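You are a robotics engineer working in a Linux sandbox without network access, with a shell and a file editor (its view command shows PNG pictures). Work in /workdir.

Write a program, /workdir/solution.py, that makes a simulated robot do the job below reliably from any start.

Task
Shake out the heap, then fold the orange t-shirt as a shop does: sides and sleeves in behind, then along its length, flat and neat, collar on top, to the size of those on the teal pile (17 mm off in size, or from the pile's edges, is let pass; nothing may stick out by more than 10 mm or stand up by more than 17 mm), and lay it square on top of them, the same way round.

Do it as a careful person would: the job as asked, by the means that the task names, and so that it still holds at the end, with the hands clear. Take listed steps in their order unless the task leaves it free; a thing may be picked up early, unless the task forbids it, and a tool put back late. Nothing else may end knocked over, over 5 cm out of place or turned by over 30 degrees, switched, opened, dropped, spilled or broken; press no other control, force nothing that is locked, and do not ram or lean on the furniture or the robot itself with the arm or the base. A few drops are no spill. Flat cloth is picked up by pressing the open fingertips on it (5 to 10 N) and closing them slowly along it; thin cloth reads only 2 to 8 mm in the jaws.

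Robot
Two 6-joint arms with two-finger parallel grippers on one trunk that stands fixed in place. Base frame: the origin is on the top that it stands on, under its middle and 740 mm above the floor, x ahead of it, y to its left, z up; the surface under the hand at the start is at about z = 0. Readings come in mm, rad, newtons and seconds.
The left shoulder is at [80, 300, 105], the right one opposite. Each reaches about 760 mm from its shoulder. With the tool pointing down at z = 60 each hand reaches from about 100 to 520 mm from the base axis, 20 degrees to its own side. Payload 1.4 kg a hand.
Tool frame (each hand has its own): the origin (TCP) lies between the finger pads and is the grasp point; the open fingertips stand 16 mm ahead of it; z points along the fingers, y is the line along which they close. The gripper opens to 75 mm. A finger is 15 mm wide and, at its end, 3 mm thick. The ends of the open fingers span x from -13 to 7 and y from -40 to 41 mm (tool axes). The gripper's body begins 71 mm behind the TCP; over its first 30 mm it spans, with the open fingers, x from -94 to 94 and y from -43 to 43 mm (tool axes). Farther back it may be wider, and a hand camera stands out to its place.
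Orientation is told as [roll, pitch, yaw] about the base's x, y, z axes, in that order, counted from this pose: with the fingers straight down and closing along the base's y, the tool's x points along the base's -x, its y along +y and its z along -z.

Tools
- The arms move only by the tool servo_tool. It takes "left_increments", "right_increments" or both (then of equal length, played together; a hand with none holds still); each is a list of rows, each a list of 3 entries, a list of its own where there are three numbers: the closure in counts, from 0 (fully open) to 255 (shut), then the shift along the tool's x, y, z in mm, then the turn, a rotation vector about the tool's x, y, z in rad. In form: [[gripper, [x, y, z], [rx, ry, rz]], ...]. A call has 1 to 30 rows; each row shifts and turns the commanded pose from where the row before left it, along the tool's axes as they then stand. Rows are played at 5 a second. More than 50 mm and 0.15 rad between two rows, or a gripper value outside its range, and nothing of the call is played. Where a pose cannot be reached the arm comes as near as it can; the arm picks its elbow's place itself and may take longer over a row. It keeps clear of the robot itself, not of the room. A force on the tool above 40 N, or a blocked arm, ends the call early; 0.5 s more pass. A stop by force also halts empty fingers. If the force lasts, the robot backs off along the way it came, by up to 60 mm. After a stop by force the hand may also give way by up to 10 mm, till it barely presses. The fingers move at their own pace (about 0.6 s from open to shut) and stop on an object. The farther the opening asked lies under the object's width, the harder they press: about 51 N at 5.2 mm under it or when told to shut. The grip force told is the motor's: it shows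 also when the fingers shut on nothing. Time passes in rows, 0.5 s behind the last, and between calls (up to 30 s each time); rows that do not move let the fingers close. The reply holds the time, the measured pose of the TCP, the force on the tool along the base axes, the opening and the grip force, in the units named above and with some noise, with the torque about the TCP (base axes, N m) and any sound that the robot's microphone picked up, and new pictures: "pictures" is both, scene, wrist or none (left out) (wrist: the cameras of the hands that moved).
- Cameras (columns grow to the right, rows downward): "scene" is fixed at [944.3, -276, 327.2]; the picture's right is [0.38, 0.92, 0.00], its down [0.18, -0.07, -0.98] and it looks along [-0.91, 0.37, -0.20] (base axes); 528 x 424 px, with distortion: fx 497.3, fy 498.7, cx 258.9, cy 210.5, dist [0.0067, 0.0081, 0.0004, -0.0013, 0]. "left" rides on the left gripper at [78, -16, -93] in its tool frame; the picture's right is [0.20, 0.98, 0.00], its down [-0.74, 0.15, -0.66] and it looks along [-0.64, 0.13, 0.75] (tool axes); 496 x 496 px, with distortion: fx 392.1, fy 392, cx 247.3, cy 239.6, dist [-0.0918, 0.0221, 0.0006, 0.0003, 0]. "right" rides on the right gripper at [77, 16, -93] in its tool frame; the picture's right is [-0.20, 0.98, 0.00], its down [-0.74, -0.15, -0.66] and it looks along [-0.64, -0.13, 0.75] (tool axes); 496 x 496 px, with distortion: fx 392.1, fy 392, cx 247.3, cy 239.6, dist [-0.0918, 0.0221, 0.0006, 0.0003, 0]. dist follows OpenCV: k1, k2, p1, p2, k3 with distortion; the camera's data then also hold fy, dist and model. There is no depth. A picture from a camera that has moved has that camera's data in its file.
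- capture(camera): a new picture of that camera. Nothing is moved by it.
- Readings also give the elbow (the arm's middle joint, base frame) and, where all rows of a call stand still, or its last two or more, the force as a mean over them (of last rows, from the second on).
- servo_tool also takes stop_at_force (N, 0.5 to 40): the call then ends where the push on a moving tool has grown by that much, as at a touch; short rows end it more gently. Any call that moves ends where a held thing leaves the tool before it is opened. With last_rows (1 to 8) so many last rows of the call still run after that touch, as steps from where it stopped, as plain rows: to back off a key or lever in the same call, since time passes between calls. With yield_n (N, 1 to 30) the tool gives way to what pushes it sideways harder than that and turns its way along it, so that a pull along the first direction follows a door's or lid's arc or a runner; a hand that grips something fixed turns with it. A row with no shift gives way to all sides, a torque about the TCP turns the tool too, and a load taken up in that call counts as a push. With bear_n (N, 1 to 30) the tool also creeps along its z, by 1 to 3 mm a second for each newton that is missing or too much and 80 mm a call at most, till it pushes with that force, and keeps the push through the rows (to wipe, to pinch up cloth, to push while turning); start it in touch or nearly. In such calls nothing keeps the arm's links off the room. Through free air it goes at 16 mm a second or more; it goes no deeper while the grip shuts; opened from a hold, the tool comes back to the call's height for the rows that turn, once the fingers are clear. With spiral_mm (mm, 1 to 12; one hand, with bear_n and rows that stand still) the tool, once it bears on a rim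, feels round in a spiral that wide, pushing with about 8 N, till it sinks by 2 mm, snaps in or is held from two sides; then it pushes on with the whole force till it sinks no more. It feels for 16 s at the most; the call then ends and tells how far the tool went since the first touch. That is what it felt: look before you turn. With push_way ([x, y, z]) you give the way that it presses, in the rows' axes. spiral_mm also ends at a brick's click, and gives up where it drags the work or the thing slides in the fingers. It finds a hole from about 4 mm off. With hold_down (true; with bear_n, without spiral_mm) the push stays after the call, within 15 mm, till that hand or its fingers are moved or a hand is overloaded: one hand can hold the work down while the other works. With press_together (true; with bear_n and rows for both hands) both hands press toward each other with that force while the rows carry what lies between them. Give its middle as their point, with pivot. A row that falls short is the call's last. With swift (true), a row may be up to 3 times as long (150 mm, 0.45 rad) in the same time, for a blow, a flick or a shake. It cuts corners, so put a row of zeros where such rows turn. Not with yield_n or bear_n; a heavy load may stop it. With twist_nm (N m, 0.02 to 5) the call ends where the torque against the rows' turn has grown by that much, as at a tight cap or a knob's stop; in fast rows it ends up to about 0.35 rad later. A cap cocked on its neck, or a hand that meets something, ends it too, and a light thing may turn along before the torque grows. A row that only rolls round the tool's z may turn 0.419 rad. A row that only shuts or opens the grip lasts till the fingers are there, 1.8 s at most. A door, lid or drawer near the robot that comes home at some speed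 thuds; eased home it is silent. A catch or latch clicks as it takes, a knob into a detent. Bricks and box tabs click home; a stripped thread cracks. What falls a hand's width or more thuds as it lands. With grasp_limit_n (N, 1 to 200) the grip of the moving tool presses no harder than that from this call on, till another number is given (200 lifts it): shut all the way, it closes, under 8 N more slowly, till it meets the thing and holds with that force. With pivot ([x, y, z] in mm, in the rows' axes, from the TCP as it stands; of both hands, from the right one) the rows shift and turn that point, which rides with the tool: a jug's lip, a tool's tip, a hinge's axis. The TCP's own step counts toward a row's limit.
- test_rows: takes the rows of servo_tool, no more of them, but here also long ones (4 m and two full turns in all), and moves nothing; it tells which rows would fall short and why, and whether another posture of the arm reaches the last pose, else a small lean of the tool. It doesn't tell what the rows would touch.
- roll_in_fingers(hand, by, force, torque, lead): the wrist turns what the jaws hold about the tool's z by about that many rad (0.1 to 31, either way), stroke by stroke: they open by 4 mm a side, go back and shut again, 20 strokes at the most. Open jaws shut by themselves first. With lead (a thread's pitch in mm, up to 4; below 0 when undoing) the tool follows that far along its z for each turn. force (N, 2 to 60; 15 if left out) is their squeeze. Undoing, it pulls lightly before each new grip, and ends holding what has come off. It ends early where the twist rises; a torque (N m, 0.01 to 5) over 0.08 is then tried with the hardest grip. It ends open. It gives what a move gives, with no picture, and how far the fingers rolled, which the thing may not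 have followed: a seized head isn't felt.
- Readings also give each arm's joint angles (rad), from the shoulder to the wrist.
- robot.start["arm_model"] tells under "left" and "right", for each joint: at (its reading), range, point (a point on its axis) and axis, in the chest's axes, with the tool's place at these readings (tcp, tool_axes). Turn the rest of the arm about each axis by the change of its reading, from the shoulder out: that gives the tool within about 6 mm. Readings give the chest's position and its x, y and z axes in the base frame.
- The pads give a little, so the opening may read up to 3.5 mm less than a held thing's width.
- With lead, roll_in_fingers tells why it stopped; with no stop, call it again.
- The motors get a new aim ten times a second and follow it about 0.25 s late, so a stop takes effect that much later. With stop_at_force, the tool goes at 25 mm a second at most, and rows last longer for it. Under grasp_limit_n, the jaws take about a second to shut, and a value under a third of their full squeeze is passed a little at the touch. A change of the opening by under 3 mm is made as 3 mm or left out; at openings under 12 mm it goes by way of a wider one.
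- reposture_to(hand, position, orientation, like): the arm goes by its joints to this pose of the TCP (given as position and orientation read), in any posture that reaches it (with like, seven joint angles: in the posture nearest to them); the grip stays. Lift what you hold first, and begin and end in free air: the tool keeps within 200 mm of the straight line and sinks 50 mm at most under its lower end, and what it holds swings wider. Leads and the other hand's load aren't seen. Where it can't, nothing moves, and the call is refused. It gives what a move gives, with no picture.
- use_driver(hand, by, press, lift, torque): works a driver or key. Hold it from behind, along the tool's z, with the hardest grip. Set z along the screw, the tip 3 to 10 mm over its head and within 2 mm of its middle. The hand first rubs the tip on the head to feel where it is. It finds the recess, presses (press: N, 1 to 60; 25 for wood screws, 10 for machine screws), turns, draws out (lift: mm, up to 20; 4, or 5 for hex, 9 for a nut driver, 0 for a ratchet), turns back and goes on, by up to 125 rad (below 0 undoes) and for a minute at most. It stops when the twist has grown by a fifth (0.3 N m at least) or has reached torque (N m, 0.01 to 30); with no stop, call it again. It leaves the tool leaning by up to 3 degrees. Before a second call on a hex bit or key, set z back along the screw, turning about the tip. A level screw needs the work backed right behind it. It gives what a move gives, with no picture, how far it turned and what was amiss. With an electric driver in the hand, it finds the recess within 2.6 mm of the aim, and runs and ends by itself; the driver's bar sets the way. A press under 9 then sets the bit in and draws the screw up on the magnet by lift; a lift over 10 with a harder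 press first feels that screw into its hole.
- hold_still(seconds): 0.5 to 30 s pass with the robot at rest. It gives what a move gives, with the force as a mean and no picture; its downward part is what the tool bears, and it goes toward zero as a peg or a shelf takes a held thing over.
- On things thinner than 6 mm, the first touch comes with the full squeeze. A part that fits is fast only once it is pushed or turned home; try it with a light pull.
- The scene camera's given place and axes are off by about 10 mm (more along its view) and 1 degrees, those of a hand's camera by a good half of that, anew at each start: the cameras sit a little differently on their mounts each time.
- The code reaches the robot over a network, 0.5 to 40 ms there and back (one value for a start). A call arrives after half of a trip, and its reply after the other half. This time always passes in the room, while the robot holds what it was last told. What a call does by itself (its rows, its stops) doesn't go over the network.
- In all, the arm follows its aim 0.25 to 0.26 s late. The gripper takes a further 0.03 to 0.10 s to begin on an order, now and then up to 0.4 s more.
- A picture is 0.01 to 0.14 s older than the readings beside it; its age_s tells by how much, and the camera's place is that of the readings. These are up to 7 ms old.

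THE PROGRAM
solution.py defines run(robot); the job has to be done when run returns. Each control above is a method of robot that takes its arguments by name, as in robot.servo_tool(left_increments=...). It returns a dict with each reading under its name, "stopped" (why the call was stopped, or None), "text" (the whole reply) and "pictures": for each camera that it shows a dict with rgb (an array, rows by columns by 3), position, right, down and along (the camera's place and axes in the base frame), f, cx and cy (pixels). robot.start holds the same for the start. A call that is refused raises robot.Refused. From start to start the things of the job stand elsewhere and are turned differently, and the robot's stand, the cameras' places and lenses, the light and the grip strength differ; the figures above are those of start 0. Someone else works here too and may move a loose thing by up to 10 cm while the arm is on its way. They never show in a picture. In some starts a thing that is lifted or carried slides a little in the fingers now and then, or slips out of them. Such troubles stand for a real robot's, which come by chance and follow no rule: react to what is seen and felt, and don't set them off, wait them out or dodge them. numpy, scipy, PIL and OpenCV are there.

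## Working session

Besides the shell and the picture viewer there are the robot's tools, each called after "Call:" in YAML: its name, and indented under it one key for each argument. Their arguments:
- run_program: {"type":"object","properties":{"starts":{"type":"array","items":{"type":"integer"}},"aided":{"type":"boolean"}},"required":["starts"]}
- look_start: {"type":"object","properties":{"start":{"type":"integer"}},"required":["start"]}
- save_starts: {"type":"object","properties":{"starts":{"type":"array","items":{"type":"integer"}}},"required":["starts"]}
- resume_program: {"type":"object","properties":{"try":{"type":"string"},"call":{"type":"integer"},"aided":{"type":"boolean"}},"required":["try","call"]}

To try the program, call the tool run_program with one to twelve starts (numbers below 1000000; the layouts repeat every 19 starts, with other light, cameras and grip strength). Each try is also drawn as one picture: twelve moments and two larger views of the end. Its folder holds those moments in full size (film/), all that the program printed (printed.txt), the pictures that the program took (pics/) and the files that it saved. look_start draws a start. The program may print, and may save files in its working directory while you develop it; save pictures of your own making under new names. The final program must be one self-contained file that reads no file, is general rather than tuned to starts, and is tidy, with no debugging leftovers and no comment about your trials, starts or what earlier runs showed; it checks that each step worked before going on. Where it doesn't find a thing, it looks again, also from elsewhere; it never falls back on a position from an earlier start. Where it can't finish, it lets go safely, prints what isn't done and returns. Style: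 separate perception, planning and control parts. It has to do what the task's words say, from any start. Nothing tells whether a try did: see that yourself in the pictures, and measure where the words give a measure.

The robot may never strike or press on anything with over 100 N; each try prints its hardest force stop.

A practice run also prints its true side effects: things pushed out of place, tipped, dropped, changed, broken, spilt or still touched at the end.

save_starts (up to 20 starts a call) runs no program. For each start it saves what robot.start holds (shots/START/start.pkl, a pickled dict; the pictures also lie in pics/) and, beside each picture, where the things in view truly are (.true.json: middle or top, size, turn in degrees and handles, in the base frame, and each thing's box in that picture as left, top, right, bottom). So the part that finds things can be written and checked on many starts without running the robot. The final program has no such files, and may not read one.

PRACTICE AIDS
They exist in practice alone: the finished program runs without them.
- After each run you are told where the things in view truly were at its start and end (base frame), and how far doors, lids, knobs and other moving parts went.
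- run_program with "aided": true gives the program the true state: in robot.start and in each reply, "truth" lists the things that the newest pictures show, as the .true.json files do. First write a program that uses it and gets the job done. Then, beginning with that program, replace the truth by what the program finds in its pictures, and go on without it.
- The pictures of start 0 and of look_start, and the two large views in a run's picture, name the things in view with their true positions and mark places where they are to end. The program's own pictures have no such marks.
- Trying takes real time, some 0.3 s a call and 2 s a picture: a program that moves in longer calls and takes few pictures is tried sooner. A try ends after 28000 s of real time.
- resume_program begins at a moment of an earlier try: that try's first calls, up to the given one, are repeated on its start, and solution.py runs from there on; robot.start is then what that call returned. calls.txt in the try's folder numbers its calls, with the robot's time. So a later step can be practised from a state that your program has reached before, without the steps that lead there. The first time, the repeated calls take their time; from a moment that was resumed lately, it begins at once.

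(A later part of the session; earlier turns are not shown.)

```bash
cd /workdir; ls runs | tail -8; for s in 2 5 13 17; do echo "=== $s"; ls runs/028_start$s; cut -c1-260 runs/028_start$s/log.txt | tail -60; done
```

```text
027_start12
027_start17
027_start2
027_start5
028_start13
028_start17
028_start2
028_start5
=== 2
calls.txt
film
film.png
laid.png
log.txt
m1.png
m2.png
packet.png
patted.png
pics
printed.txt
solution.py
turned.png
  [51] travel<park        t=130.8 real=339 r aim[ 285.6 -411.   200.5] off[ 0.9  5.2 -0.1] z[ 27  -8 -96] F[1.2 0.2 1.2] w=74.8 
  [52] travel<look_from   t=133.4 real=342 l aim[367.4   3.2 276.5] off[-0.6  0.7 -1. ] z[ 14 -48 -87] F[-2.1  0.8 -0.3] w=75.1 
RESULT packet [516.7 -32.2] 3.108801437130143 210.27917614440153 190.0
RESULT packet own [[19, -75, 6], [16, 65, 6], [116, 9, 4], [108, -42, 20]] neck [11. -3.] top 41.0 open 0.27 {}
  [53] travel<park        t=136.1 real=343 l aim[282.5 413.4 201.1] off[-0.9 -2.5 -6.6] z[ 26  13 -96] F[ 1.2 -0.2  0.9] w=75.1 
  [53] travel<park        t=136.1 real=343 r aim[ 285.6 -411.   200.5] off[ 0.9  5.2 -0.1] z[ 27  -8 -96] F[ 0.7 -0.5  0.3] w=74.8 
slide cost 6.7640877083171755
  [54] travel<slide2      t=139.6 real=345 r aim[411.6 -28.8  83. ] off[-3.6  1.6  1.7] z[ -5  12 -99] F[-1.9 -1.1 -1.5] w=70.0 
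  [55] follow<slide2      t=140.6 real=347 r aim[411.6 -28.8  33. ] off[-0.3  4.7  2.9] z[   0    0 -100] F[0.  0.3 1.7] w=70.0 
  [57] slide2<collar      t=149.9 real=395 r aim[296.2  -7.7  -2.6] off[-1.5 15.6  9.4] z[  -2    3 -100] F[0.2 0.6 5.8] w=69.7 
  [58] follow<slide2      t=151.1 real=400 r aim[300.  -0.  83.] off[-6.4  1.2 -6.9] z[  -3    0 -100] F[-0.1 -0.4  0. ] w=70.0 
  [59] travel<park        t=153.5 real=402 r aim[ 285.6 -411.   200.5] off[ 2.8 -0.  -0.2] z[ 27  -9 -96] F[-0.4 -1.4  0.4] w=74.8 
STAGE3 at call 59
  [60] travel<look_from   t=156.1 real=405 l aim[303.9 376.5 269.6] off[ 2.7  0.9 -2.5] z[ 51  -3 -86] F[ 0.8 -0.3  1.5] w=75.1 
  [61] travel<park        t=158.6 real=406 l aim[282.5 413.4 201.1] off[-2.6 -3.  -2.7] z[ 26  13 -96] F[-1.6 -0.6 -0.7] w=75.1 
  [62] travel<look_from   t=161.2 real=409 r aim[272.5 -36.3 277.3] off[ 2.9 -0.1 -8.9] z[  4  49 -87] F[-1.6  0.  -1.3] w=74.8 
  [63] travel<park        t=163.6 real=411 r aim[ 285.6 -411.   200.5] off[4.  1.6 1.2] z[ 27  -8 -96] F[ 0.4 -0.1  0.7] w=74.8 
  [64] travel<look_from   t=166.3 real=413 l aim[266.7  29.3 276.3] off[ 1.5 -2.9 -5.1] z[  7 -47 -88] F[-0.8  0.   0. ] w=75.1 
RESULT turned [204.6 -25.2] 0.31141264473533947 209.358307702751 186.0
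RESULT turned own [[21, -77, 6], [16, 64, 5], [116, 8, 5], [109, -42, 16]] neck [12. -4.] top 38.0 open 0.26 {}
jaws left 11 0.8 0.6
jaws right 1 0 1.2
scoop 0.900690259475605 17.03474469867816
  [65] travel<scoop       t=168.8 real=416 l aim[248.1  93.3  93.3] off[ 1.5 -4.6 -0.1] z[ 32 -74 -60] F[ 0.7 -0.3  0.1] w=54.1 
  [65] travel<scoop       t=168.8 real=416 r aim[330.8 -88.9  93. ] off[ 0.1 -0.5 -0.1] z[  5  83 -56] F[1.5 1.1 1. ] w=54.1 
  [66] follow<go          t=170.3 real=419 l aim[256.8  85.3  25. ] off[ 0.6 -0.8  1.6] z[ 61 -54 -58] F[-0.2 -0.1  1.4] w=54.1 
  [66] follow<go          t=170.3 real=419 r aim[327.7 -79.4  25. ] off[-2.3 -1.3  0.6] z[-26  77 -59] F[-1.9 -0.7  2. ] w=53.7 
  [67] scoop<carry        t=171.6 real=422 l aim[258.1  83.5  26.5] off[0. 0. 0.] z[ 61 -56 -57] F[ 0.7  0.5 -0.7] w=54.1 FAIL stopped in row 4 (left hand): the force on the tool passed its limit at 40 N (the readings are from after the stop); the commanded po
  [67] scoop<carry        t=171.6 real=422 r aim[324.6 -80.7  26. ] off[0. 0. 0.] z[-26  77 -59] F[-0.3 -0.4  0.4] w=54.1 FAIL stopped in row 4 (left hand): the force on the tool passed its limit at 40 N (the readings are from after the stop); the commanded po
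   low [([-16.7, 103.9, 5.3, 54.1], -9, 93), ([-3.9, -105.5, 4.2, 54.1], 0, 93)]
  [68] scoop<carry        t=172.4 real=424 l aim[258.3  83.5  25.9] off[0. 0. 0.] z[ 61 -55 -57] F[-0.7  0.1  0.6] w=54.1 FAIL stopped in row 2 (left hand): the force on the tool passed its limit at 40 N (the readings are from after the stop); the commanded po
  [68] scoop<carry        t=172.4 real=424 r aim[323.7 -81.   26.5] off[0. 0. 0.] z[-26  76 -60] F[-1.3 -0.8  0.7] w=45.9 FAIL stopped in row 2 (left hand): the force on the tool passed its limit at 40 N (the readings are from after the stop); the commanded po
   shut [[-16.4, 103.9, 4.7, 54.1], [-4.8, -103.2, 8.0, 45.9]]
  [69] follow<go          t=173.8 real=435 l aim[279.1  77.5  24. ] off[-0.7 -0.6  1.1] z[ 63 -57 -52] F[-0.4 -0.3  1.4] w=3.7 
  [69] follow<go          t=173.8 real=435 r aim[323.3 -65.8  24. ] off[ 2.4  1.1 -4.7] z[-25  80 -55] F[ 1.2  0.2 -0.3] w=2.4 
RESULT widths [3.7, 2.4]
scooped own [[23, -74, 6], [20, 64, 6], [119, 7, 5], [111, -40, 20]] neck [15. -1.] top 38.0 open 0.26 {}
  [70] follow<go          t=176.2 real=452 l aim[277.4  76.9 130. ] off[-0.8  0.2 -4.8] z[ 56 -64 -54] F[-0.1 -1.3 -1.1] w=3.7 
  [70] follow<go          t=176.2 real=452 r aim[323.3 -65.8 130. ] off[ 0.3 -0.2 -6.6] z[-26  80 -54] F[ 0.2 -0.3 -1.4] w=2.4 
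up own [[22, -73, 6], [21, 66, 6], [96, 42, 31], [110, -55, 15]] neck [38. 17.] top 136.0 open 0.23 {}
  [71] follow<go          t=181.3 real=479 l aim[351.1 489.8 130. ] off[-2.8 -5.4  1.9] z[ 60 -56 -57] F[-0.8 -1.4  0. ] w=3.7 
  [71] follow<go          t=181.3 real=479 r aim[314.8 344.2 130. ] off[ 0.6 -2.1  7. ] z[ 23  91 -35] F[-1.7 -3.8 -0.9] w=2.4 
over own [[46, -205, 6], [-73, -140, 8], [3, -17, 75], [21, -99, 43]] neck [-41. -11.] top 150.0 open 0.29 {}
  [72] follow<go          t=183.9 real=496 l aim[351.1 489.8  64. ] off[ 0.6 -1.4  5.9] z[ 60 -56 -57] F[0.3 0.  0.1] w=3.7 
  [72] follow<go          t=183.9 real=496 r aim[314.8 344.2  64. ] off[-0.4  0.8 14.8] z[ 23  91 -34] F[-0.2  0.1  0.7] w=2.4 
down own [[47, -204, 6], [-71, -139, 8], [0, -13, 52], [20, -97, 43]] neck [-40.  -8.] top 97.0 open 0.31 {}
   end [[-3.3, 75.3, 68.8, 3.7], [-4.8, -74.7, 77.6, 2.4]] want -4.187166154055021 75.0
  [73] follow<go          t=186.8 real=512 l aim[311.9 545.2 145.3] off[ 0.4 -2.2 -5.3] z[ 76 -43 -49] F[ 0.6  0.8 -0.4] w=25.8 
  [73] follow<go          t=186.8 real=512 r aim[302.6 295.5 150.1] off[-2.  -1.9 -5.9] z[ 22  90 -37] F[ 0.1  0.3 -0.9] w=25.8 
  [74] travel<park        t=190.5 real=514 l aim[282.5 413.4 201.1] off[ 0.4 -0.8  0. ] z[ 27  13 -96] F[ 0.6 -0.5  1.1] w=75.1 
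  [74] travel<park        t=190.5 real=514 r aim[ 285.6 -411.   200.5] off[ 7.  -1.  -0.2] z[ 29  -7 -95] F[ 1.6 -1.1  1.2] w=75.1 
  [75] travel<look_from   t=193.2 real=517 l aim[301.5 386.3 272.4] off[1.6 1.  1.5] z[ 52  -1 -85] F[0.1 0.1 0.7] w=75.1 
RESULT laid own [[161, -204, 6], [43, -139, 7], [114, -14, 54], [136, -98, 42]] neck [73. -8.] top 98.0 open 0.31 {}
  [76] travel<pat2        t=197.3 real=519 l aim[407.9 326.2 112. ] off[-0.5 -1.9  2.3] z[   4    0 -100] F[-2.1 -0.2 -0.7] w=20.1 
  [79] pat2<last          t=211.9 real=561 l aim[286.5 500.7 112. ] off[-0.6  0.5 -4.5] z[   2    1 -100] F[-0.2  0.   0.2] w=20.1 
  [80] travel<look_from   t=214.6 real=564 l aim[301.5 386.3 272.4] off[-0.9  2.2  4. ] z[ 52  -1 -85] F[0.1 0.1 0. ] w=74.5 
RESULT patted own [[161, -203, 6], [43, -139, 7], [114, -15, 55], [136, -97, 43]] neck [69. -8.] top 87.0 open 0.33 {}
RESULT pile moved [0. 0.] 0.0
  [81] travel<park        t=217.1 real=565 l aim[282.5 413.4 201.1] off[-3.5 -2.  -0.8] z[ 26  13 -96] F[-0.4 -0.2  0.1] w=74.5 
  [81] travel<park        t=217.1 real=565 r aim[ 285.6 -411.   200.5] off[ 5.9 -1.5 -1.1] z[ 29  -7 -95] F[-0.3  0.4  0.7] w=75.1 
=== 5
calls.txt
film
film.png
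laid.png
log.txt
m1.png
m2.png
packet.png
patted.png
pics
printed.txt
solution.py
turned.png
  [51] travel<park        t=130.3 real=341 r aim[ 279.1 -414.5  204.6] off[ 1.6  1.8 -1.5] z[ 30 -17 -94] F[0.7 0.  1. ] w=75.0 
  [52] travel<look_from   t=132.9 real=344 l aim[373.4  41.3 277.2] off[-0.5  0.3  2.4] z[ 16 -48 -86] F[-1.3  0.4 -1.4] w=75.0 
RESULT packet [515.   12.2] 3.1375197012831615 219.96895811627385 190.0
RESULT packet own [[28, -69, 6], [26, 73, 5], [90, 28, 7], [94, -28, 15]] neck [11. -2.] top 44.0 open 0.27 {}
  [53] travel<park        t=135.5 real=345 l aim[285.5 410.2 198.9] off[ 0.1 -1.7 -1.7] z[ 27  10 -96] F[ 0.7 -0.1  1.3] w=75.0 
  [53] travel<park        t=135.5 real=345 r aim[ 279.1 -414.5  204.6] off[ 1.2  1.8 -2.1] z[ 30 -17 -94] F[ 0.9 -0.2  0.8] w=75.0 
slide cost 6.25491345868952
  [54] travel<slide2      t=139.9 real=348 r aim[405.   12.6  83. ] off[-5.1 -0.1 -1.6] z[ 17  -7 -98] F[-2.8 -1.2 -0.3] w=69.9 
  [55] follow<slide2      t=140.9 real=350 r aim[405.   12.6  33. ] off[-3.   2.9  4.6] z[   1    1 -100] F[0.6 2.1 0.8] w=69.9 
  [57] slide2<collar      t=150.2 real=404 r aim[300.5  -4.8  -2. ] off[-4.1  9.1  7.4] z[  -2    1 -100] F[-0.5  1.   4.7] w=69.9 
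  [58] follow<slide2      t=151.4 real=409 r aim[300.  -0.  83.] off[-4.6  1.9 -6.2] z[  -2    0 -100] F[-0.7 -1.2  0. ] w=69.9 
  [59] travel<park        t=153.4 real=411 r aim[ 279.1 -414.5  204.6] off[ 2.5 -0.1 -3.7] z[ 30 -18 -94] F[ 0.8 -0.8  1.6] w=75.0 
STAGE3 at call 59
  [60] travel<look_from   t=156.0 real=414 l aim[303.8 386.3 270.3] off[ 2.3 -1.3 -1.8] z[ 53  -4 -85] F[ 0.3 -0.3 -0.2] w=75.0 
  [61] travel<park        t=158.5 real=415 l aim[285.5 410.2 198.9] off[-0.9 -2.2 -2.4] z[ 27   9 -96] F[-1.1  0.2 -0.8] w=75.0 
  [62] travel<look_from   t=161.1 real=418 r aim[247.7 -31.7 278.9] off[ 2.  -3.1 -2. ] z[ 12  48 -87] F[-0.2 -0.5 -1.3] w=75.0 
  [63] travel<park        t=163.5 real=420 r aim[ 279.1 -414.5  204.6] off[ 1.4  0.3 -2.7] z[ 29 -17 -94] F[ 0.5 -0.9  0.8] w=75.0 
  [64] travel<look_from   t=166.1 real=422 l aim[273.7  30.  277.2] off[ 0.1  0.4 -4.1] z[  7 -49 -87] F[-0.9  0.7  0.1] w=75.0 
RESULT turned [189.5 -22.2] 0.23759877137468038 215.8779325260315 184.0
RESULT turned own [[26, -72, 6], [24, 68, 5], [89, 22, 7], [87, -37, 11]] neck [ 8. -1.] top 43.0 open 0.26 {}
jaws left 5 0.8 1.2
jaws right 1 0 1.2
scoop 0.34773483709044495 3.920698242375696
  [65] travel<scoop       t=168.7 real=424 l aim[245.8  87.5  88.4] off[ 1.7 -2.5  0.4] z[ 55 -44 -71] F[ 0.5  0.2 -0.1] w=54.0 
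  [65] travel<scoop       t=168.7 real=424 r aim[312.2 -88.6  88.6] off[ 1.8 -2.   0.8] z[-15  63 -76] F[0.7 0.7 0.3] w=54.0 
  [66] follow<go          t=170.1 real=427 l aim[254.2  79.2  20.4] off[ 1.  -2.6  1.5] z[ 64 -42 -65] F[0.2 0.6 0.2] w=54.0 
  [66] follow<go          t=170.1 real=427 r aim[309.9 -78.8  20.4] off[ 2.2 -0.5  2.1] z[-16  63 -76] F[ 1.5 -0.1  0.1] w=54.0 
  [67] scoop<carry        t=171.6 real=436 l aim[257.1  76.3  21.1] off[0. 0. 0.] z[ 64 -41 -65] F[-2.   1.8  3.4] w=54.0 FAIL stopped in row 5 (left hand): the force on the tool passed its limit at 40 N (the readings are from after the stop); the commanded po
  [67] scoop<carry        t=171.6 real=436 r aim[312.  -78.8  19.8] off[0. 0. 0.] z[-15  62 -77] F[ 0.1  0.5 -0.7] w=54.0 FAIL stopped in row 5 (left hand): the force on the tool passed its limit at 40 N (the readings are from after the stop); the commanded po
   low [([-14.7, 100.5, 3.7, 54.0], -9, 92), ([1.7, -104.5, 2.4, 54.0], 0, 92)]
  [68] scoop<carry        t=172.5 real=442 l aim[257.6  75.3  20.1] off[0. 0. 0.] z[ 64 -41 -65] F[-3.2  2.3  4.8] w=53.8 FAIL stopped in row 2 (left hand): the force on the tool passed its limit at 40 N (the readings are from after the stop); the commanded po
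  [68] scoop<carry        t=172.5 real=442 r aim[309.5 -77.6  20.3] off[0. 0. 0.] z[-15  61 -78] F[-0.5 -0.1  0.1] w=46.0 FAIL stopped in row 2 (left hand): the force on the tool passed its limit at 40 N (the readings are from after the stop); the commanded po
   shut [[-14.5, 99.4, 2.9, 53.8], [-0.4, -99.9, 5.8, 46.0]]
  [69] follow<go          t=173.9 real=454 l aim[272.2  73.9  24. ] off[ 0.1 -0.7  1.9] z[ 61 -60 -51] F[-0.3 -0.9 -0.7] w=4.6 
  [69] follow<go          t=173.9 real=454 r aim[307.7 -69.7  24. ] off[ 3.5 -0.   1. ] z[-18  82 -55] F[ 0.4 -0.3  0.4] w=3.4 
RESULT widths [4.6, 3.4]
scooped own [[27, -69, 6], [28, 71, 6], [92, 23, 6], [89, -32, 12]] neck [12.  6.] top 43.0 open 0.27 {}
  [70] follow<go          t=176.3 real=468 l aim[272.9  74.1 130. ] off[-2.3  0.2 -1.9] z[ 54 -66 -52] F[-1.3  0.1 -0.8] w=4.6 
  [70] follow<go          t=176.3 real=468 r aim[307.7 -69.7 130. ] off[  1.4  -2.2 -10.1] z[-20  81 -55] F[-0.1  0.4 -0.9] w=3.4 
up own [[25, -68, 6], [28, 73, 6], [90, 38, 34], [85, -43, 18]] neck [50. 17.] top 145.0 open 0.23 {}
  [71] follow<go          t=181.2 real=492 l aim[345.1 439.8 130. ] off[-1.6 -1.8 -0. ] z[ 74 -62 -25] F[ 0.5 -2.4  0. ] w=4.6 
  [71] follow<go          t=181.2 real=492 r aim[350.3 291.9 130. ] off[ 0.7 -2.9  7.1] z[ -2  94 -35] F[-2.  -1.  -0.1] w=3.4 
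over own [[-2, -214, 6], [-114, -139, 6], [-24, -12, 81], [-18, -69, 49]] neck [-58.   0.] top 146.0 open 0.3 {}
  [72] follow<go          t=183.8 real=508 l aim[345.1 439.8  64. ] off[-0.2  1.3  4.3] z[ 74 -63 -25] F[ 0.  -0.4  0.4] w=4.6 
  [72] follow<go          t=183.8 real=508 r aim[350.3 291.9  64. ] off[ 2.7  1.  15.1] z[ -3  94 -34] F[-1.6 -1.2  1.5] w=3.4 
down own [[-2, -214, 6], [-109, -142, 6], [-23, -10, 58], [-18, -70, 46]] neck [-64.   3.] top 91.0 open 0.32 {}
   end [[-4.4, 76.2, 66.2, 4.6], [-1.6, -73.7, 77.5, 3.4]] want -4.317558650520638 74.0
  [73] follow<go          t=186.7 real=522 l aim[291.9 488.2 150.1] off[ 3.6 -1.1 -4.8] z[ 88 -42 -23] F[0.2 3.4 0. ] w=25.4 
  [73] follow<go          t=186.7 real=522 r aim[352.1 241.7 150.1] off[ 2.  -0.9 -7.4] z[ -2  93 -36] F[-0.6  0.4  0.8] w=26.5 
  [74] travel<park        t=189.9 real=524 l aim[285.5 410.2 198.9] off[-2.4 -1.4 -2.5] z[ 27   9 -96] F[ 0.3  1.  -0.2] w=75.0 
  [74] travel<park        t=189.9 real=524 r aim[ 279.1 -414.5  204.6] off[ 4.8 -7.2 -4.7] z[ 32 -17 -93] F[1.  0.3 0. ] w=75.0 
  [75] travel<look_from   t=192.6 real=526 l aim[312.8 352.1 273.1] off[1.2 2.2 0.7] z[ 53 -11 -84] F[ 0.6 -0.4 -0.1] w=75.0 
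RESULT laid own [[112, -213, 6], [4, -142, 6], [91, -11, 59], [95, -74, 49]] neck [50.  3.] top 96.0 open 0.33 {}
  [76] travel<pat2        t=196.7 real=529 l aim[444.9 299.2 112. ] off[-2.5  0.3  3.3] z[   8   -1 -100] F[-0.9  1.4 -0.1] w=20.4 
  [79] pat2<last          t=211.4 real=572 l aim[280.1 433.5 112. ] off[ 1.3  0.2 -2.5] z[   1    1 -100] F[ 0.2  0.3 -0.9] w=20.4 
  [80] travel<look_from   t=214.1 real=574 l aim[312.8 352.1 273.1] off[ 1.7  1.2 -4.4] z[ 52 -11 -85] F[ 1.2 -0.2 -0.8] w=74.5 
RESULT patted own [[112, -213, 6], [5, -142, 6], [94, -11, 58], [95, -75, 48]] neck [43.  5.] top 88.0 open 0.34 {}
RESULT pile moved [0. 0.] 0.0
  [81] travel<park        t=216.7 real=576 l aim[285.5 410.2 198.9] off[-3.3 -1.7 -1.4] z[ 27  10 -96] F[-1.3 -0.8 -0.5] w=74.5 
  [81] travel<park        t=216.7 real=576 r aim[ 279.1 -414.5  204.6] off[ 3.3 -6.7 -4.9] z[ 31 -17 -94] F[ 0.5  0.2 -0.9] w=75.0 
=== 13
calls.txt
film
film.png
laid.png
log.txt
m1.png
m2.png
packet.png
patted.png
pics
printed.txt
solution.py
turned.png
  [52] travel<park        t=119.7 real=289 r aim[ 276.6 -409.5  198.4] off[ 0.4  3.7 -7.2] z[ 19 -17 -97] F[0.5 0.3 0. ] w=75.0 
  [53] travel<look_from   t=123.5 real=292 l aim[380.5 -36.7 277.8] off[ 1.3 -0.1 -4.4] z[ 13 -52 -84] F[-0.5 -0.2 -0.9] w=75.0 
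RESULT packet [525.7 -94. ] 3.02417221771656 335.92054675535763 182.0
RESULT packet own [[10, -69, 6], [5, 71, 6], [333, -56, 11], [338, 53, 14]] neck [427.  -3.] top 25.0 open 0.54 {}
  [54] travel<park        t=126.2 real=294 l aim[285.7 411.  201.5] off[-1.6  0.5  3.4] z[ 29  10 -95] F[ 0.1 -0.1  0.7] w=75.0 
  [54] travel<park        t=126.2 real=294 r aim[ 276.6 -409.5  198.4] off[ 0.   3.3 -6.7] z[ 19 -17 -97] F[-1.1  0.3 -0.6] w=75.0 
slide cost 5.931713188908171
  [55] travel<slide2      t=129.7 real=296 r aim[358.9 -74.3  83. ] off[-5.8  1.9  5. ] z[  -1    2 -100] F[-0.4 -1.2 -0.7] w=70.0 
  [56] follow<slide2      t=130.6 real=297 r aim[358.9 -74.3  33. ] off[-2.9  4.9  7.4] z[   0    3 -100] F[-0.4  0.2  0.5] w=70.0 
  [58] slide2<collar      t=139.8 real=343 r aim[297.5  -8.8  -2.4] off[-3.8 11.5  6.5] z[  -2    0 -100] F[0.2 1.3 2.3] w=70.0 
  [59] follow<slide2      t=140.9 real=352 r aim[300.  -0.  83.] off[-7.1  2.6 -1.1] z[  -2    1 -100] F[ 0.1  0.5 -0.4] w=70.0 
  [60] travel<park        t=143.3 real=355 r aim[ 276.6 -409.5  198.4] off[ 2.7  2.  -4.5] z[ 20 -18 -96] F[ 0.6 -0.1 -0.2] w=75.0 
STAGE3 at call 60
  [61] travel<look_from   t=146.0 real=357 l aim[301.7 384.7 269.6] off[-0.1  2.9  3.4] z[ 54  -4 -84] F[0.4 0.5 0.3] w=75.0 
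  [62] travel<park        t=148.4 real=358 l aim[285.7 411.  201.5] off[-4.2 -0.4  1.9] z[ 29  10 -95] F[ 0.  -1.  -0.3] w=75.0 
  [63] travel<look_from   t=151.0 real=361 r aim[243.6 -17.3 281.7] off[-2.8 -1.   2.2] z[ 10  45 -89] F[-0.1 -0.6 -0.3] w=75.0 
  [64] travel<park        t=153.5 real=362 r aim[ 276.6 -409.5  198.4] off[ 1.7  1.6 -2.9] z[ 20 -18 -96] F[ 1.  -0.1  0.9] w=75.0 
  [65] travel<look_from   t=156.1 real=364 l aim[272.   34.2 276.8] off[-0.4  2.5  2.2] z[  8 -49 -87] F[-0.3  0.2 -1.2] w=75.0 
RESULT turned [141.3 156.3] -0.8939635236716237 392.9110979472455 204.0
RESULT turned own [[335, 87, 6], [393, -25, 6], [125, 66, 9], [156, -24, 15]] neck [21. 32.] top 46.0 open 0.45 {}
jaws left 10 0.8 0.6
jaws right 1 0 1.2
scoop 16.57851061330463 36.92764612495034
  [66] travel<scoop       t=159.4 real=367 l aim[336.8 101.5 100.5] off[2.6 1.1 4.3] z[ -3 -95 -30] F[0.4 0.6 1.1] w=54.0 
  [66] travel<scoop       t=159.4 real=367 r aim[177.  -61.2 100.2] off[-3.   2.4  1.5] z[-36  91 -22] F[ 1.7  0.4 -0.3] w=54.0 
  [67] follow<go          t=161.9 real=370 l aim[330.1  87.7  28.2] off[2.9 1.5 6.6] z[-26 -92 -31] F[ 0.4  0.  -0.4] w=54.0 
  [67] follow<go          t=161.9 real=370 r aim[178.4 -56.   28.2] off[-3.2  5.3 10.2] z[  3  91 -41] F[-2.4 -0.8  5.9] w=53.8 
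  [68] scoop<carry        t=164.5 real=382 l aim[317.   50.5  23.8] off[10.9  6.4  6.8] z[-29 -90 -32] F[1.8 2.8 1.3] w=53.9 
  [68] scoop<carry        t=164.5 real=382 r aim[204.5 -35.5  24.2] off[-3.4  5.1 11.6] z[ 15  90 -40] F[-2.2 -1.1  3.7] w=53.8 
   low [([5.8, 93.3, 5.6, 53.9], -9, 102), ([-2.2, -81.7, 11.6, 53.8], 0, 102)]
  [69] scoop<carry        t=166.9 real=399 l aim[325.2  59.1  -7.3] off[ 0.3 -2.1 16.4] z[-30 -84 -44] F[-1.8  0.2  2.9] w=3.4 
  [69] scoop<carry        t=166.9 real=399 r aim[193.8 -46.7  -7.9] off[ 2.2 12.2 17.9] z[ 23  79 -57] F[-0.4 -0.6  3.1] w=4.3 
   shut [[4.2, 82.2, 7.7, 3.4], [-5.0, -78.0, 8.2, 4.3]]
  [70] follow<go          t=168.4 real=412 l aim[327.7  58.5  24. ] off[ 1.1  1.7 -0.3] z[-28 -90 -32] F[-1.3  0.2  0.2] w=3.4 
  [70] follow<go          t=168.4 real=412 r aim[194.1 -43.3  24.1] off[-3.2  4.5  2.9] z[ 11  88 -45] F[ 0.3 -0.8  1.8] w=4.3 
RESULT widths [3.4, 4.3]
scooped own [[343, 87, 6], [395, -28, 6], [130, 63, 10], [161, -25, 16]] neck [24. 30.] top 45.0 open 0.44 {}
  [71] follow<go          t=170.8 real=432 l aim[325.   61.9 130. ] off[ 0.7  1.1 -4.1] z[-27 -91 -32] F[ 0.1 -0.1 -0.7] w=3.4 
  [71] follow<go          t=170.8 real=432 r aim[194.1 -43.3 129.9] off[-2.5  2.5  1.3] z[ 19  95 -24] F[0.5 0.9 0.3] w=4.3 
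up own [[327, 41, 6], [350, -83, 7], [148, 58, 86], [162, -27, 123]] neck [91. 28.] top 144.0 open 0.32 {}
  [72] follow<go          t=176.0 real=474 l aim[301.8 460.8 130. ] off[-2.3 -6.2  4.5] z[ 62 -55 -56] F[-0.8 -1.4  0.5] w=3.2 
  [72] follow<go          t=176.0 real=474 r aim[266.9 296.5 130. ] off[-9.3  1.8 12. ] z[ 19  92 -34] F[-1.9 -2.5 -0.6] w=4.2 
over own [[100, -105, 32], [31, -167, 7], [-48, 44, 90], [-31, -35, 120]] neck [-67. -40.] top 159.0 open 0.26 {}
  [73] follow<go          t=178.6 real=490 l aim[301.8 460.8  64. ] off[-0.5 -1.4  7.7] z[ 63 -54 -56] F[-0.6 -1.1  0.7] w=3.2 
  [73] follow<go          t=178.6 real=490 r aim[266.8 296.5  64. ] off[-7.7  5.9 16.8] z[ 19  92 -34] F[-0.5  0.6  0.5] w=4.2 
down own [[100, -105, 35], [25, -161, 8], [-48, 50, 59], [-24, -23, 96]] neck [-68. -39.] top 100.0 open 0.28 {}
   end [[-8.0, 83.8, 70.8, 3.2], [-16.6, -80.5, 78.9, 4.2]] want -7.85822195894491 84.0
  [74] follow<go          t=181.4 real=502 l aim[260.7 514.8 145.3] off[-1.5  0.5 -2.9] z[ 79 -36 -50] F[ 0.5 -0.8 -0.8] w=26.2 
  [74] follow<go          t=181.4 real=502 r aim[256.4 247.3 150.1] off[-7.5  2.8  0.1] z[ 19  91 -36] F[-0.2 -0.5 -1.6] w=26.3 
  [75] travel<park        t=185.1 real=504 l aim[285.7 411.  201.5] off[-3.8 -0.1 -2.2] z[ 28   9 -96] F[-0.4  1.  -0.8] w=74.6 
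  [75] travel<park        t=185.1 real=504 r aim[ 276.6 -409.5  198.4] off[-1.5  3.5 -6.7] z[ 19 -17 -97] F[ 0.4  0.6 -0.8] w=74.8 
  [76] travel<look_from   t=187.7 real=506 l aim[301.5 377.5 260.2] off[0.4 2.1 2.7] z[ 52  -7 -85] F[1.1 0.8 1.3] w=74.6 
RESULT laid own [[214, -105, 34], [140, -161, 8], [67, 51, 60], [91, -21, 98]] neck [ 46. -39.] top 100.0 open 0.28 {}
  [77] travel<pat2        t=191.9 real=509 l aim[366.  289.7 112. ] off[-3.2  2.5  3.6] z[   4    0 -100] F[-1.2 -0.6 -0.3] w=19.7 
  [80] pat2<last          t=206.7 real=556 l aim[238.6 459.9 112. ] off[-1.1 -0.1 -2.7] z[   2    1 -100] F[1.5 0.2 0.4] w=19.7 
  [81] travel<look_from   t=209.3 real=558 l aim[301.5 377.5 260.2] off[-0.3  1.7 -0.8] z[ 51  -7 -86] F[ 0.8  0.5 -0.7] w=74.6 
RESULT patted own [[208, -107, 31], [139, -160, 8], [68, 52, 56], [96, -21, 85]] neck [ 46. -39.] top 89.0 open 0.29 {}
RESULT pile moved [0. 0.] 0.0
  [82] travel<park        t=211.9 real=560 l aim[285.7 411.  201.5] off[-4.  -1.5  1.1] z[ 29  10 -95] F[0.8 0.5 0.3] w=74.6 
  [82] travel<park        t=211.9 real=560 r aim[ 276.6 -409.5  198.4] off[-1.4  2.9 -5.5] z[ 20 -17 -97] F[0.2 0.6 0.2] w=74.8 
=== 17
calls.txt
film
film.png
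laid.png
log.txt
m1.png
m2.png
packet.png
patted.png
pics
printed.txt
solution.py
turned.png
  [51] travel<park        t=131.2 real=350 r aim[ 283.  -404.1  198.3] off[-0.  -0.1  3.8] z[ 23 -12 -96] F[1.1 0.3 0.1] w=74.9 
  [52] travel<look_from   t=133.8 real=353 l aim[359.1  23.5 278.1] off[-0.2 -1.5 -3.8] z[ 17 -47 -86] F[-0.4  0.3 -1.2] w=74.9 
RESULT packet [519.3 -22.4] 3.0548103185476205 216.21784594664626 198.0
RESULT packet own [[30, -84, 6], [23, 65, 5], [60, -21, 10], [133, -7, 5]] neck [ 8. -2.] top 44.0 open 0.28 {}
  [53] travel<park        t=136.4 real=354 l aim[282.4 416.4 204.6] off[ 2.5 -0.4 -1. ] z[ 30  15 -94] F[-0.7  0.3 -0.6] w=74.9 
  [53] travel<park        t=136.4 real=354 r aim[ 283.  -404.1  198.3] off[-0.  -0.1  3.8] z[ 23 -12 -96] F[0.3 0.4 0.8] w=74.9 
slide cost 6.629830649507359
  [54] travel<slide2      t=140.8 real=357 r aim[411.6 -13.   83. ] off[-2.5 -7.8 -4.1] z[   1   -4 -100] F[-1.1 -1.3 -0.8] w=70.0 
  [55] follow<slide2      t=141.7 real=358 r aim[411.6 -13.   33. ] off[ 0.5 -5.2  0. ] z[   0   -1 -100] F[0.1 1.1 1. ] w=70.0 
  [57] slide2<collar      t=151.0 real=409 r aim[298.2  -6.6  -2. ] off[-8.5  2.1  9.5] z[  -4   -1 -100] F[-0.1  1.2  7.2] w=70.0 
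  [58] follow<slide2      t=152.2 real=415 r aim[300.  -0.  83.] off[ -3.8  -5.  -12. ] z[  -2   -4 -100] F[0.8 1.8 0.4] w=70.0 
  [59] travel<park        t=154.2 real=417 r aim[ 283.  -404.1  198.3] off[-1.8 -0.9  6.8] z[ 24 -14 -96] F[1.  0.1 1.2] w=74.9 
STAGE3 at call 59
  [60] travel<look_from   t=156.8 real=420 l aim[299.5 373.5 270.5] off[ 2.1  0.9 -0.5] z[ 53  -2 -85] F[1.3 0.3 0.2] w=74.9 
  [61] travel<park        t=159.2 real=422 l aim[282.4 416.4 204.6] off[-3.5 -1.4 -0.6] z[ 30  15 -94] F[ 0.  -1.4 -1.4] w=74.9 
  [62] travel<look_from   t=161.8 real=424 r aim[268.5 -28.9 278.3] off[-0.1  0.4 -6.7] z[  5  45 -89] F[-0.9 -0.9 -1.1] w=74.9 
  [63] travel<park        t=164.2 real=426 r aim[ 283.  -404.1  198.3] off[-3.4 -2.9  2.5] z[ 24 -12 -96] F[-0.1 -0.5  1. ] w=74.9 
  [64] travel<look_from   t=166.9 real=428 l aim[258.   33.2 277.9] off[ 1.7  0.9 -3.9] z[ 10 -48 -87] F[-0.2 -0.1  0. ] w=74.9 
RESULT turned [181.2 -17.6] 0.07503777123364301 218.83338488798438 196.0
RESULT turned own [[34, -84, 6], [29, 65, 5], [62, -18, 8], [138, -8, 5]] neck [10.  4.] top 42.0 open 0.28 {}
jaws left 14 0.8 0.6
jaws right 1 0 1.2
scoop 2.3341656118873484 11.619904545663918
  [65] travel<scoop       t=169.4 real=431 l aim[255.5  84.   84.1] off[ 0.6  0.8 -0.1] z[ 22 -40 -89] F[ 0.7 -1.   0.1] w=54.1 
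  [65] travel<scoop       t=169.4 real=431 r aim[ 293.  -105.2   82.6] off[-0.2 -2.1 -4.3] z[-18  38 -91] F[-1.7 -1.2  0.1] w=54.1 
  [66] follow<go          t=171.1 real=434 l aim[262.6  74.4  14.7] off[-1.1  0.9  2. ] z[ 55 -32 -77] F[-2.2  0.7  6.2] w=54.1 
  [66] follow<go          t=171.1 real=434 r aim[292.4 -95.2  14.7] off[-0.1 -5.3 -1.1] z[ -4  42 -91] F[ 1.3 -0.9  3.9] w=53.8 
  [67] scoop<carry        t=173.7 real=449 l aim[276.4  55.3  10.4] off[-16.1  17.7   1.9] z[ 51 -28 -81] F[-13.   11.7  21.6] w=54.1 
  [67] scoop<carry        t=173.7 real=449 r aim[290.4 -74.3  11.5] off[  1.8 -23.8   0.7] z[ -2  36 -93] F[ 0.1 -6.9  9.7] w=54.5 
   low [([-19.6, 109.7, 2.4, 54.1], -9, 98), ([-1.0, -114.0, 2.3, 54.5], 0, 98)]
  [68] scoop<carry        t=175.3 real=460 l aim[267.7  70.5  10.8] off[0. 0. 0.] z[ 54 -31 -79] F[-0.4 -0.6  1. ] w=13.5 FAIL stopped in row 6 (left hand): the force on the tool passed its limit at 40 N (the readings are from after the stop); the commanded po
  [68] scoop<carry        t=175.3 real=460 r aim[291.6 -93.    8.4] off[0. 0. 0.] z[ -3  40 -92] F[0.4 0.7 1.4] w=13.9 FAIL stopped in row 6 (left hand): the force on the tool passed its limit at 40 N (the readings are from after the stop); the commanded pose 
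   shut [[-12.1, 87.6, 8.0, 13.5], [-0.7, -89.8, 5.6, 13.9]]
  [69] follow<go          t=176.8 real=473 l aim[276.8  69.8  24. ] off[-1.1 -1.  -0.8] z[ 57 -67 -47] F[-0.3 -1.   1.1] w=4.3 
  [69] follow<go          t=176.8 real=473 r aim[291.9 -89.5  24. ] off[ 1.2 -0.2  0.3] z[ -6  82 -56] F[-0.2  1.   0.3] w=5.9 
RESULT widths [4.3, 5.9]
scooped own [[38, -81, 7], [38, 66, 6], [65, -9, 12], [141, -8, 5]] neck [24.  9.] top 46.0 open 0.26 {}
  [70] follow<go          t=179.2 real=488 l aim[279.9  70.  130. ] off[-3.7 -0.7 -8.1] z[ 57 -67 -47] F[ 0.7 -2.5 -1.2] w=4.3 
  [70] follow<go          t=179.2 real=488 r aim[291.9 -89.5 130. ] off[-0.2 -0.3 -7.9] z[ -6  83 -56] F[ 1.   0.4 -1.1] w=5.9 
up own [[62, -104, 72], [17, -18, 6], [83, 42, 32], [128, -32, 46]] neck [38. 10.] top 138.0 open 0.23 {}
  [71] follow<go          t=184.1 real=515 l aim[364.6 494.4 130. ] off[-5.9 -5.3 -0.5] z[ 61 -56 -56] F[-0.7 -2.8 -0.7] w=4.3 
  [71] follow<go          t=184.1 real=515 r aim[315.1 342.3 130. ] off[-0.1 -1.9 -5.9] z[ 29  88 -37] F[-1.  -2.2  0. ] w=4.6 
over own [[-37, -104, 72], [-14, -154, 5], [-18, 25, 44], [15, -78, 55]] neck [-59.  -1.] top 152.0 open 0.22 {}
  [72] follow<go          t=186.7 real=533 l aim[364.6 494.4  64. ] off[-3.8 -2.   5.7] z[ 56 -60 -57] F[-1.1 -2.   0.7] w=4.3 
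  [72] follow<go          t=186.7 real=533 r aim[315.1 342.3  64. ] off[-0.3  0.5  4.5] z[ 29  89 -36] F[ 0.1 -0.3  1.2] w=4.6 
down own [[-41, -104, 35], [-12, -153, 6], [-18, 25, 43], [15, -77, 49]] neck [-68.   1.] top 92.0 open 0.24 {}
   end [[-7.5, 78.7, 68.5, 4.3], [-4.8, -80.4, 66.3, 4.6]] want -4.376667697759686 80.0
  [73] follow<go          t=189.7 real=550 l aim[329.3 552.4 145.3] off[-2.9  2.  -2.8] z[ 76 -43 -48] F[0.4 2.7 1.8] w=25.7 
  [73] follow<go          t=189.7 real=550 r aim[299.6 294.4 150.1] off[ -3.1  -0.5 -16.4] z[ 29  88 -39] F[ 0.7  0.  -0.8] w=25.7 
  [74] travel<park        t=193.4 real=552 l aim[282.4 416.4 204.6] off[-0.8  1.7 -0.8] z[ 31  15 -94] F[-0.3  0.8  0.6] w=74.9 
  [74] travel<park        t=193.4 real=552 r aim[ 283.  -404.1  198.3] off[1.1 1.7 3.8] z[ 26 -11 -96] F[ 0.3 -0.5  0.5] w=74.9 
  [75] travel<look_from   t=196.0 real=555 l aim[298.2 381.8 274.9] off[ 0.8  3.2 -0.6] z[ 54   0 -84] F[-0.6 -0.2  0.3] w=74.9 
RESULT laid own [[72, -106, 30], [102, -153, 6], [97, 25, 43], [128, -80, 51]] neck [41. -4.] top 91.0 open 0.26 {}
  [76] travel<pat2        t=200.2 real=557 l aim[408.4 322.5 112. ] off[-4.8  1.4  0.4] z[ 13   1 -99] F[-1.4 -0.1 -0.9] w=20.5 
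  [79] pat2<last          t=214.6 real=597 l aim[299.5 505.1 112. ] off[-2.8 -0.5 -2.8] z[   1    2 -100] F[ 0.4 -0.5 -0.6] w=20.5 
  [80] travel<look_from   t=217.2 real=599 l aim[298.2 381.8 274.9] off[2.3 0.3 0.7] z[ 54   0 -84] F[ 0.2 -0.8  1.1] w=74.6 
RESULT patted own [[75, -108, 29], [102, -153, 6], [97, 25, 43], [127, -80, 50]] neck [37. -1.] top 86.0 open 0.28 {}
RESULT pile moved [0. 0.] 0.0
  [81] travel<park        t=219.8 real=600 l aim[282.4 416.4 204.6] off[-3.7 -1.9 -1.2] z[ 30  15 -94] F[ 0.8 -0.3  0.1] w=74.6 
  [81] travel<park        t=219.8 real=600 r aim[ 283.  -404.1  198.3] off[0.4 1.4 3.8] z[ 26 -11 -96] F[ 0.  -0.2  0.3] w=74.9 
```

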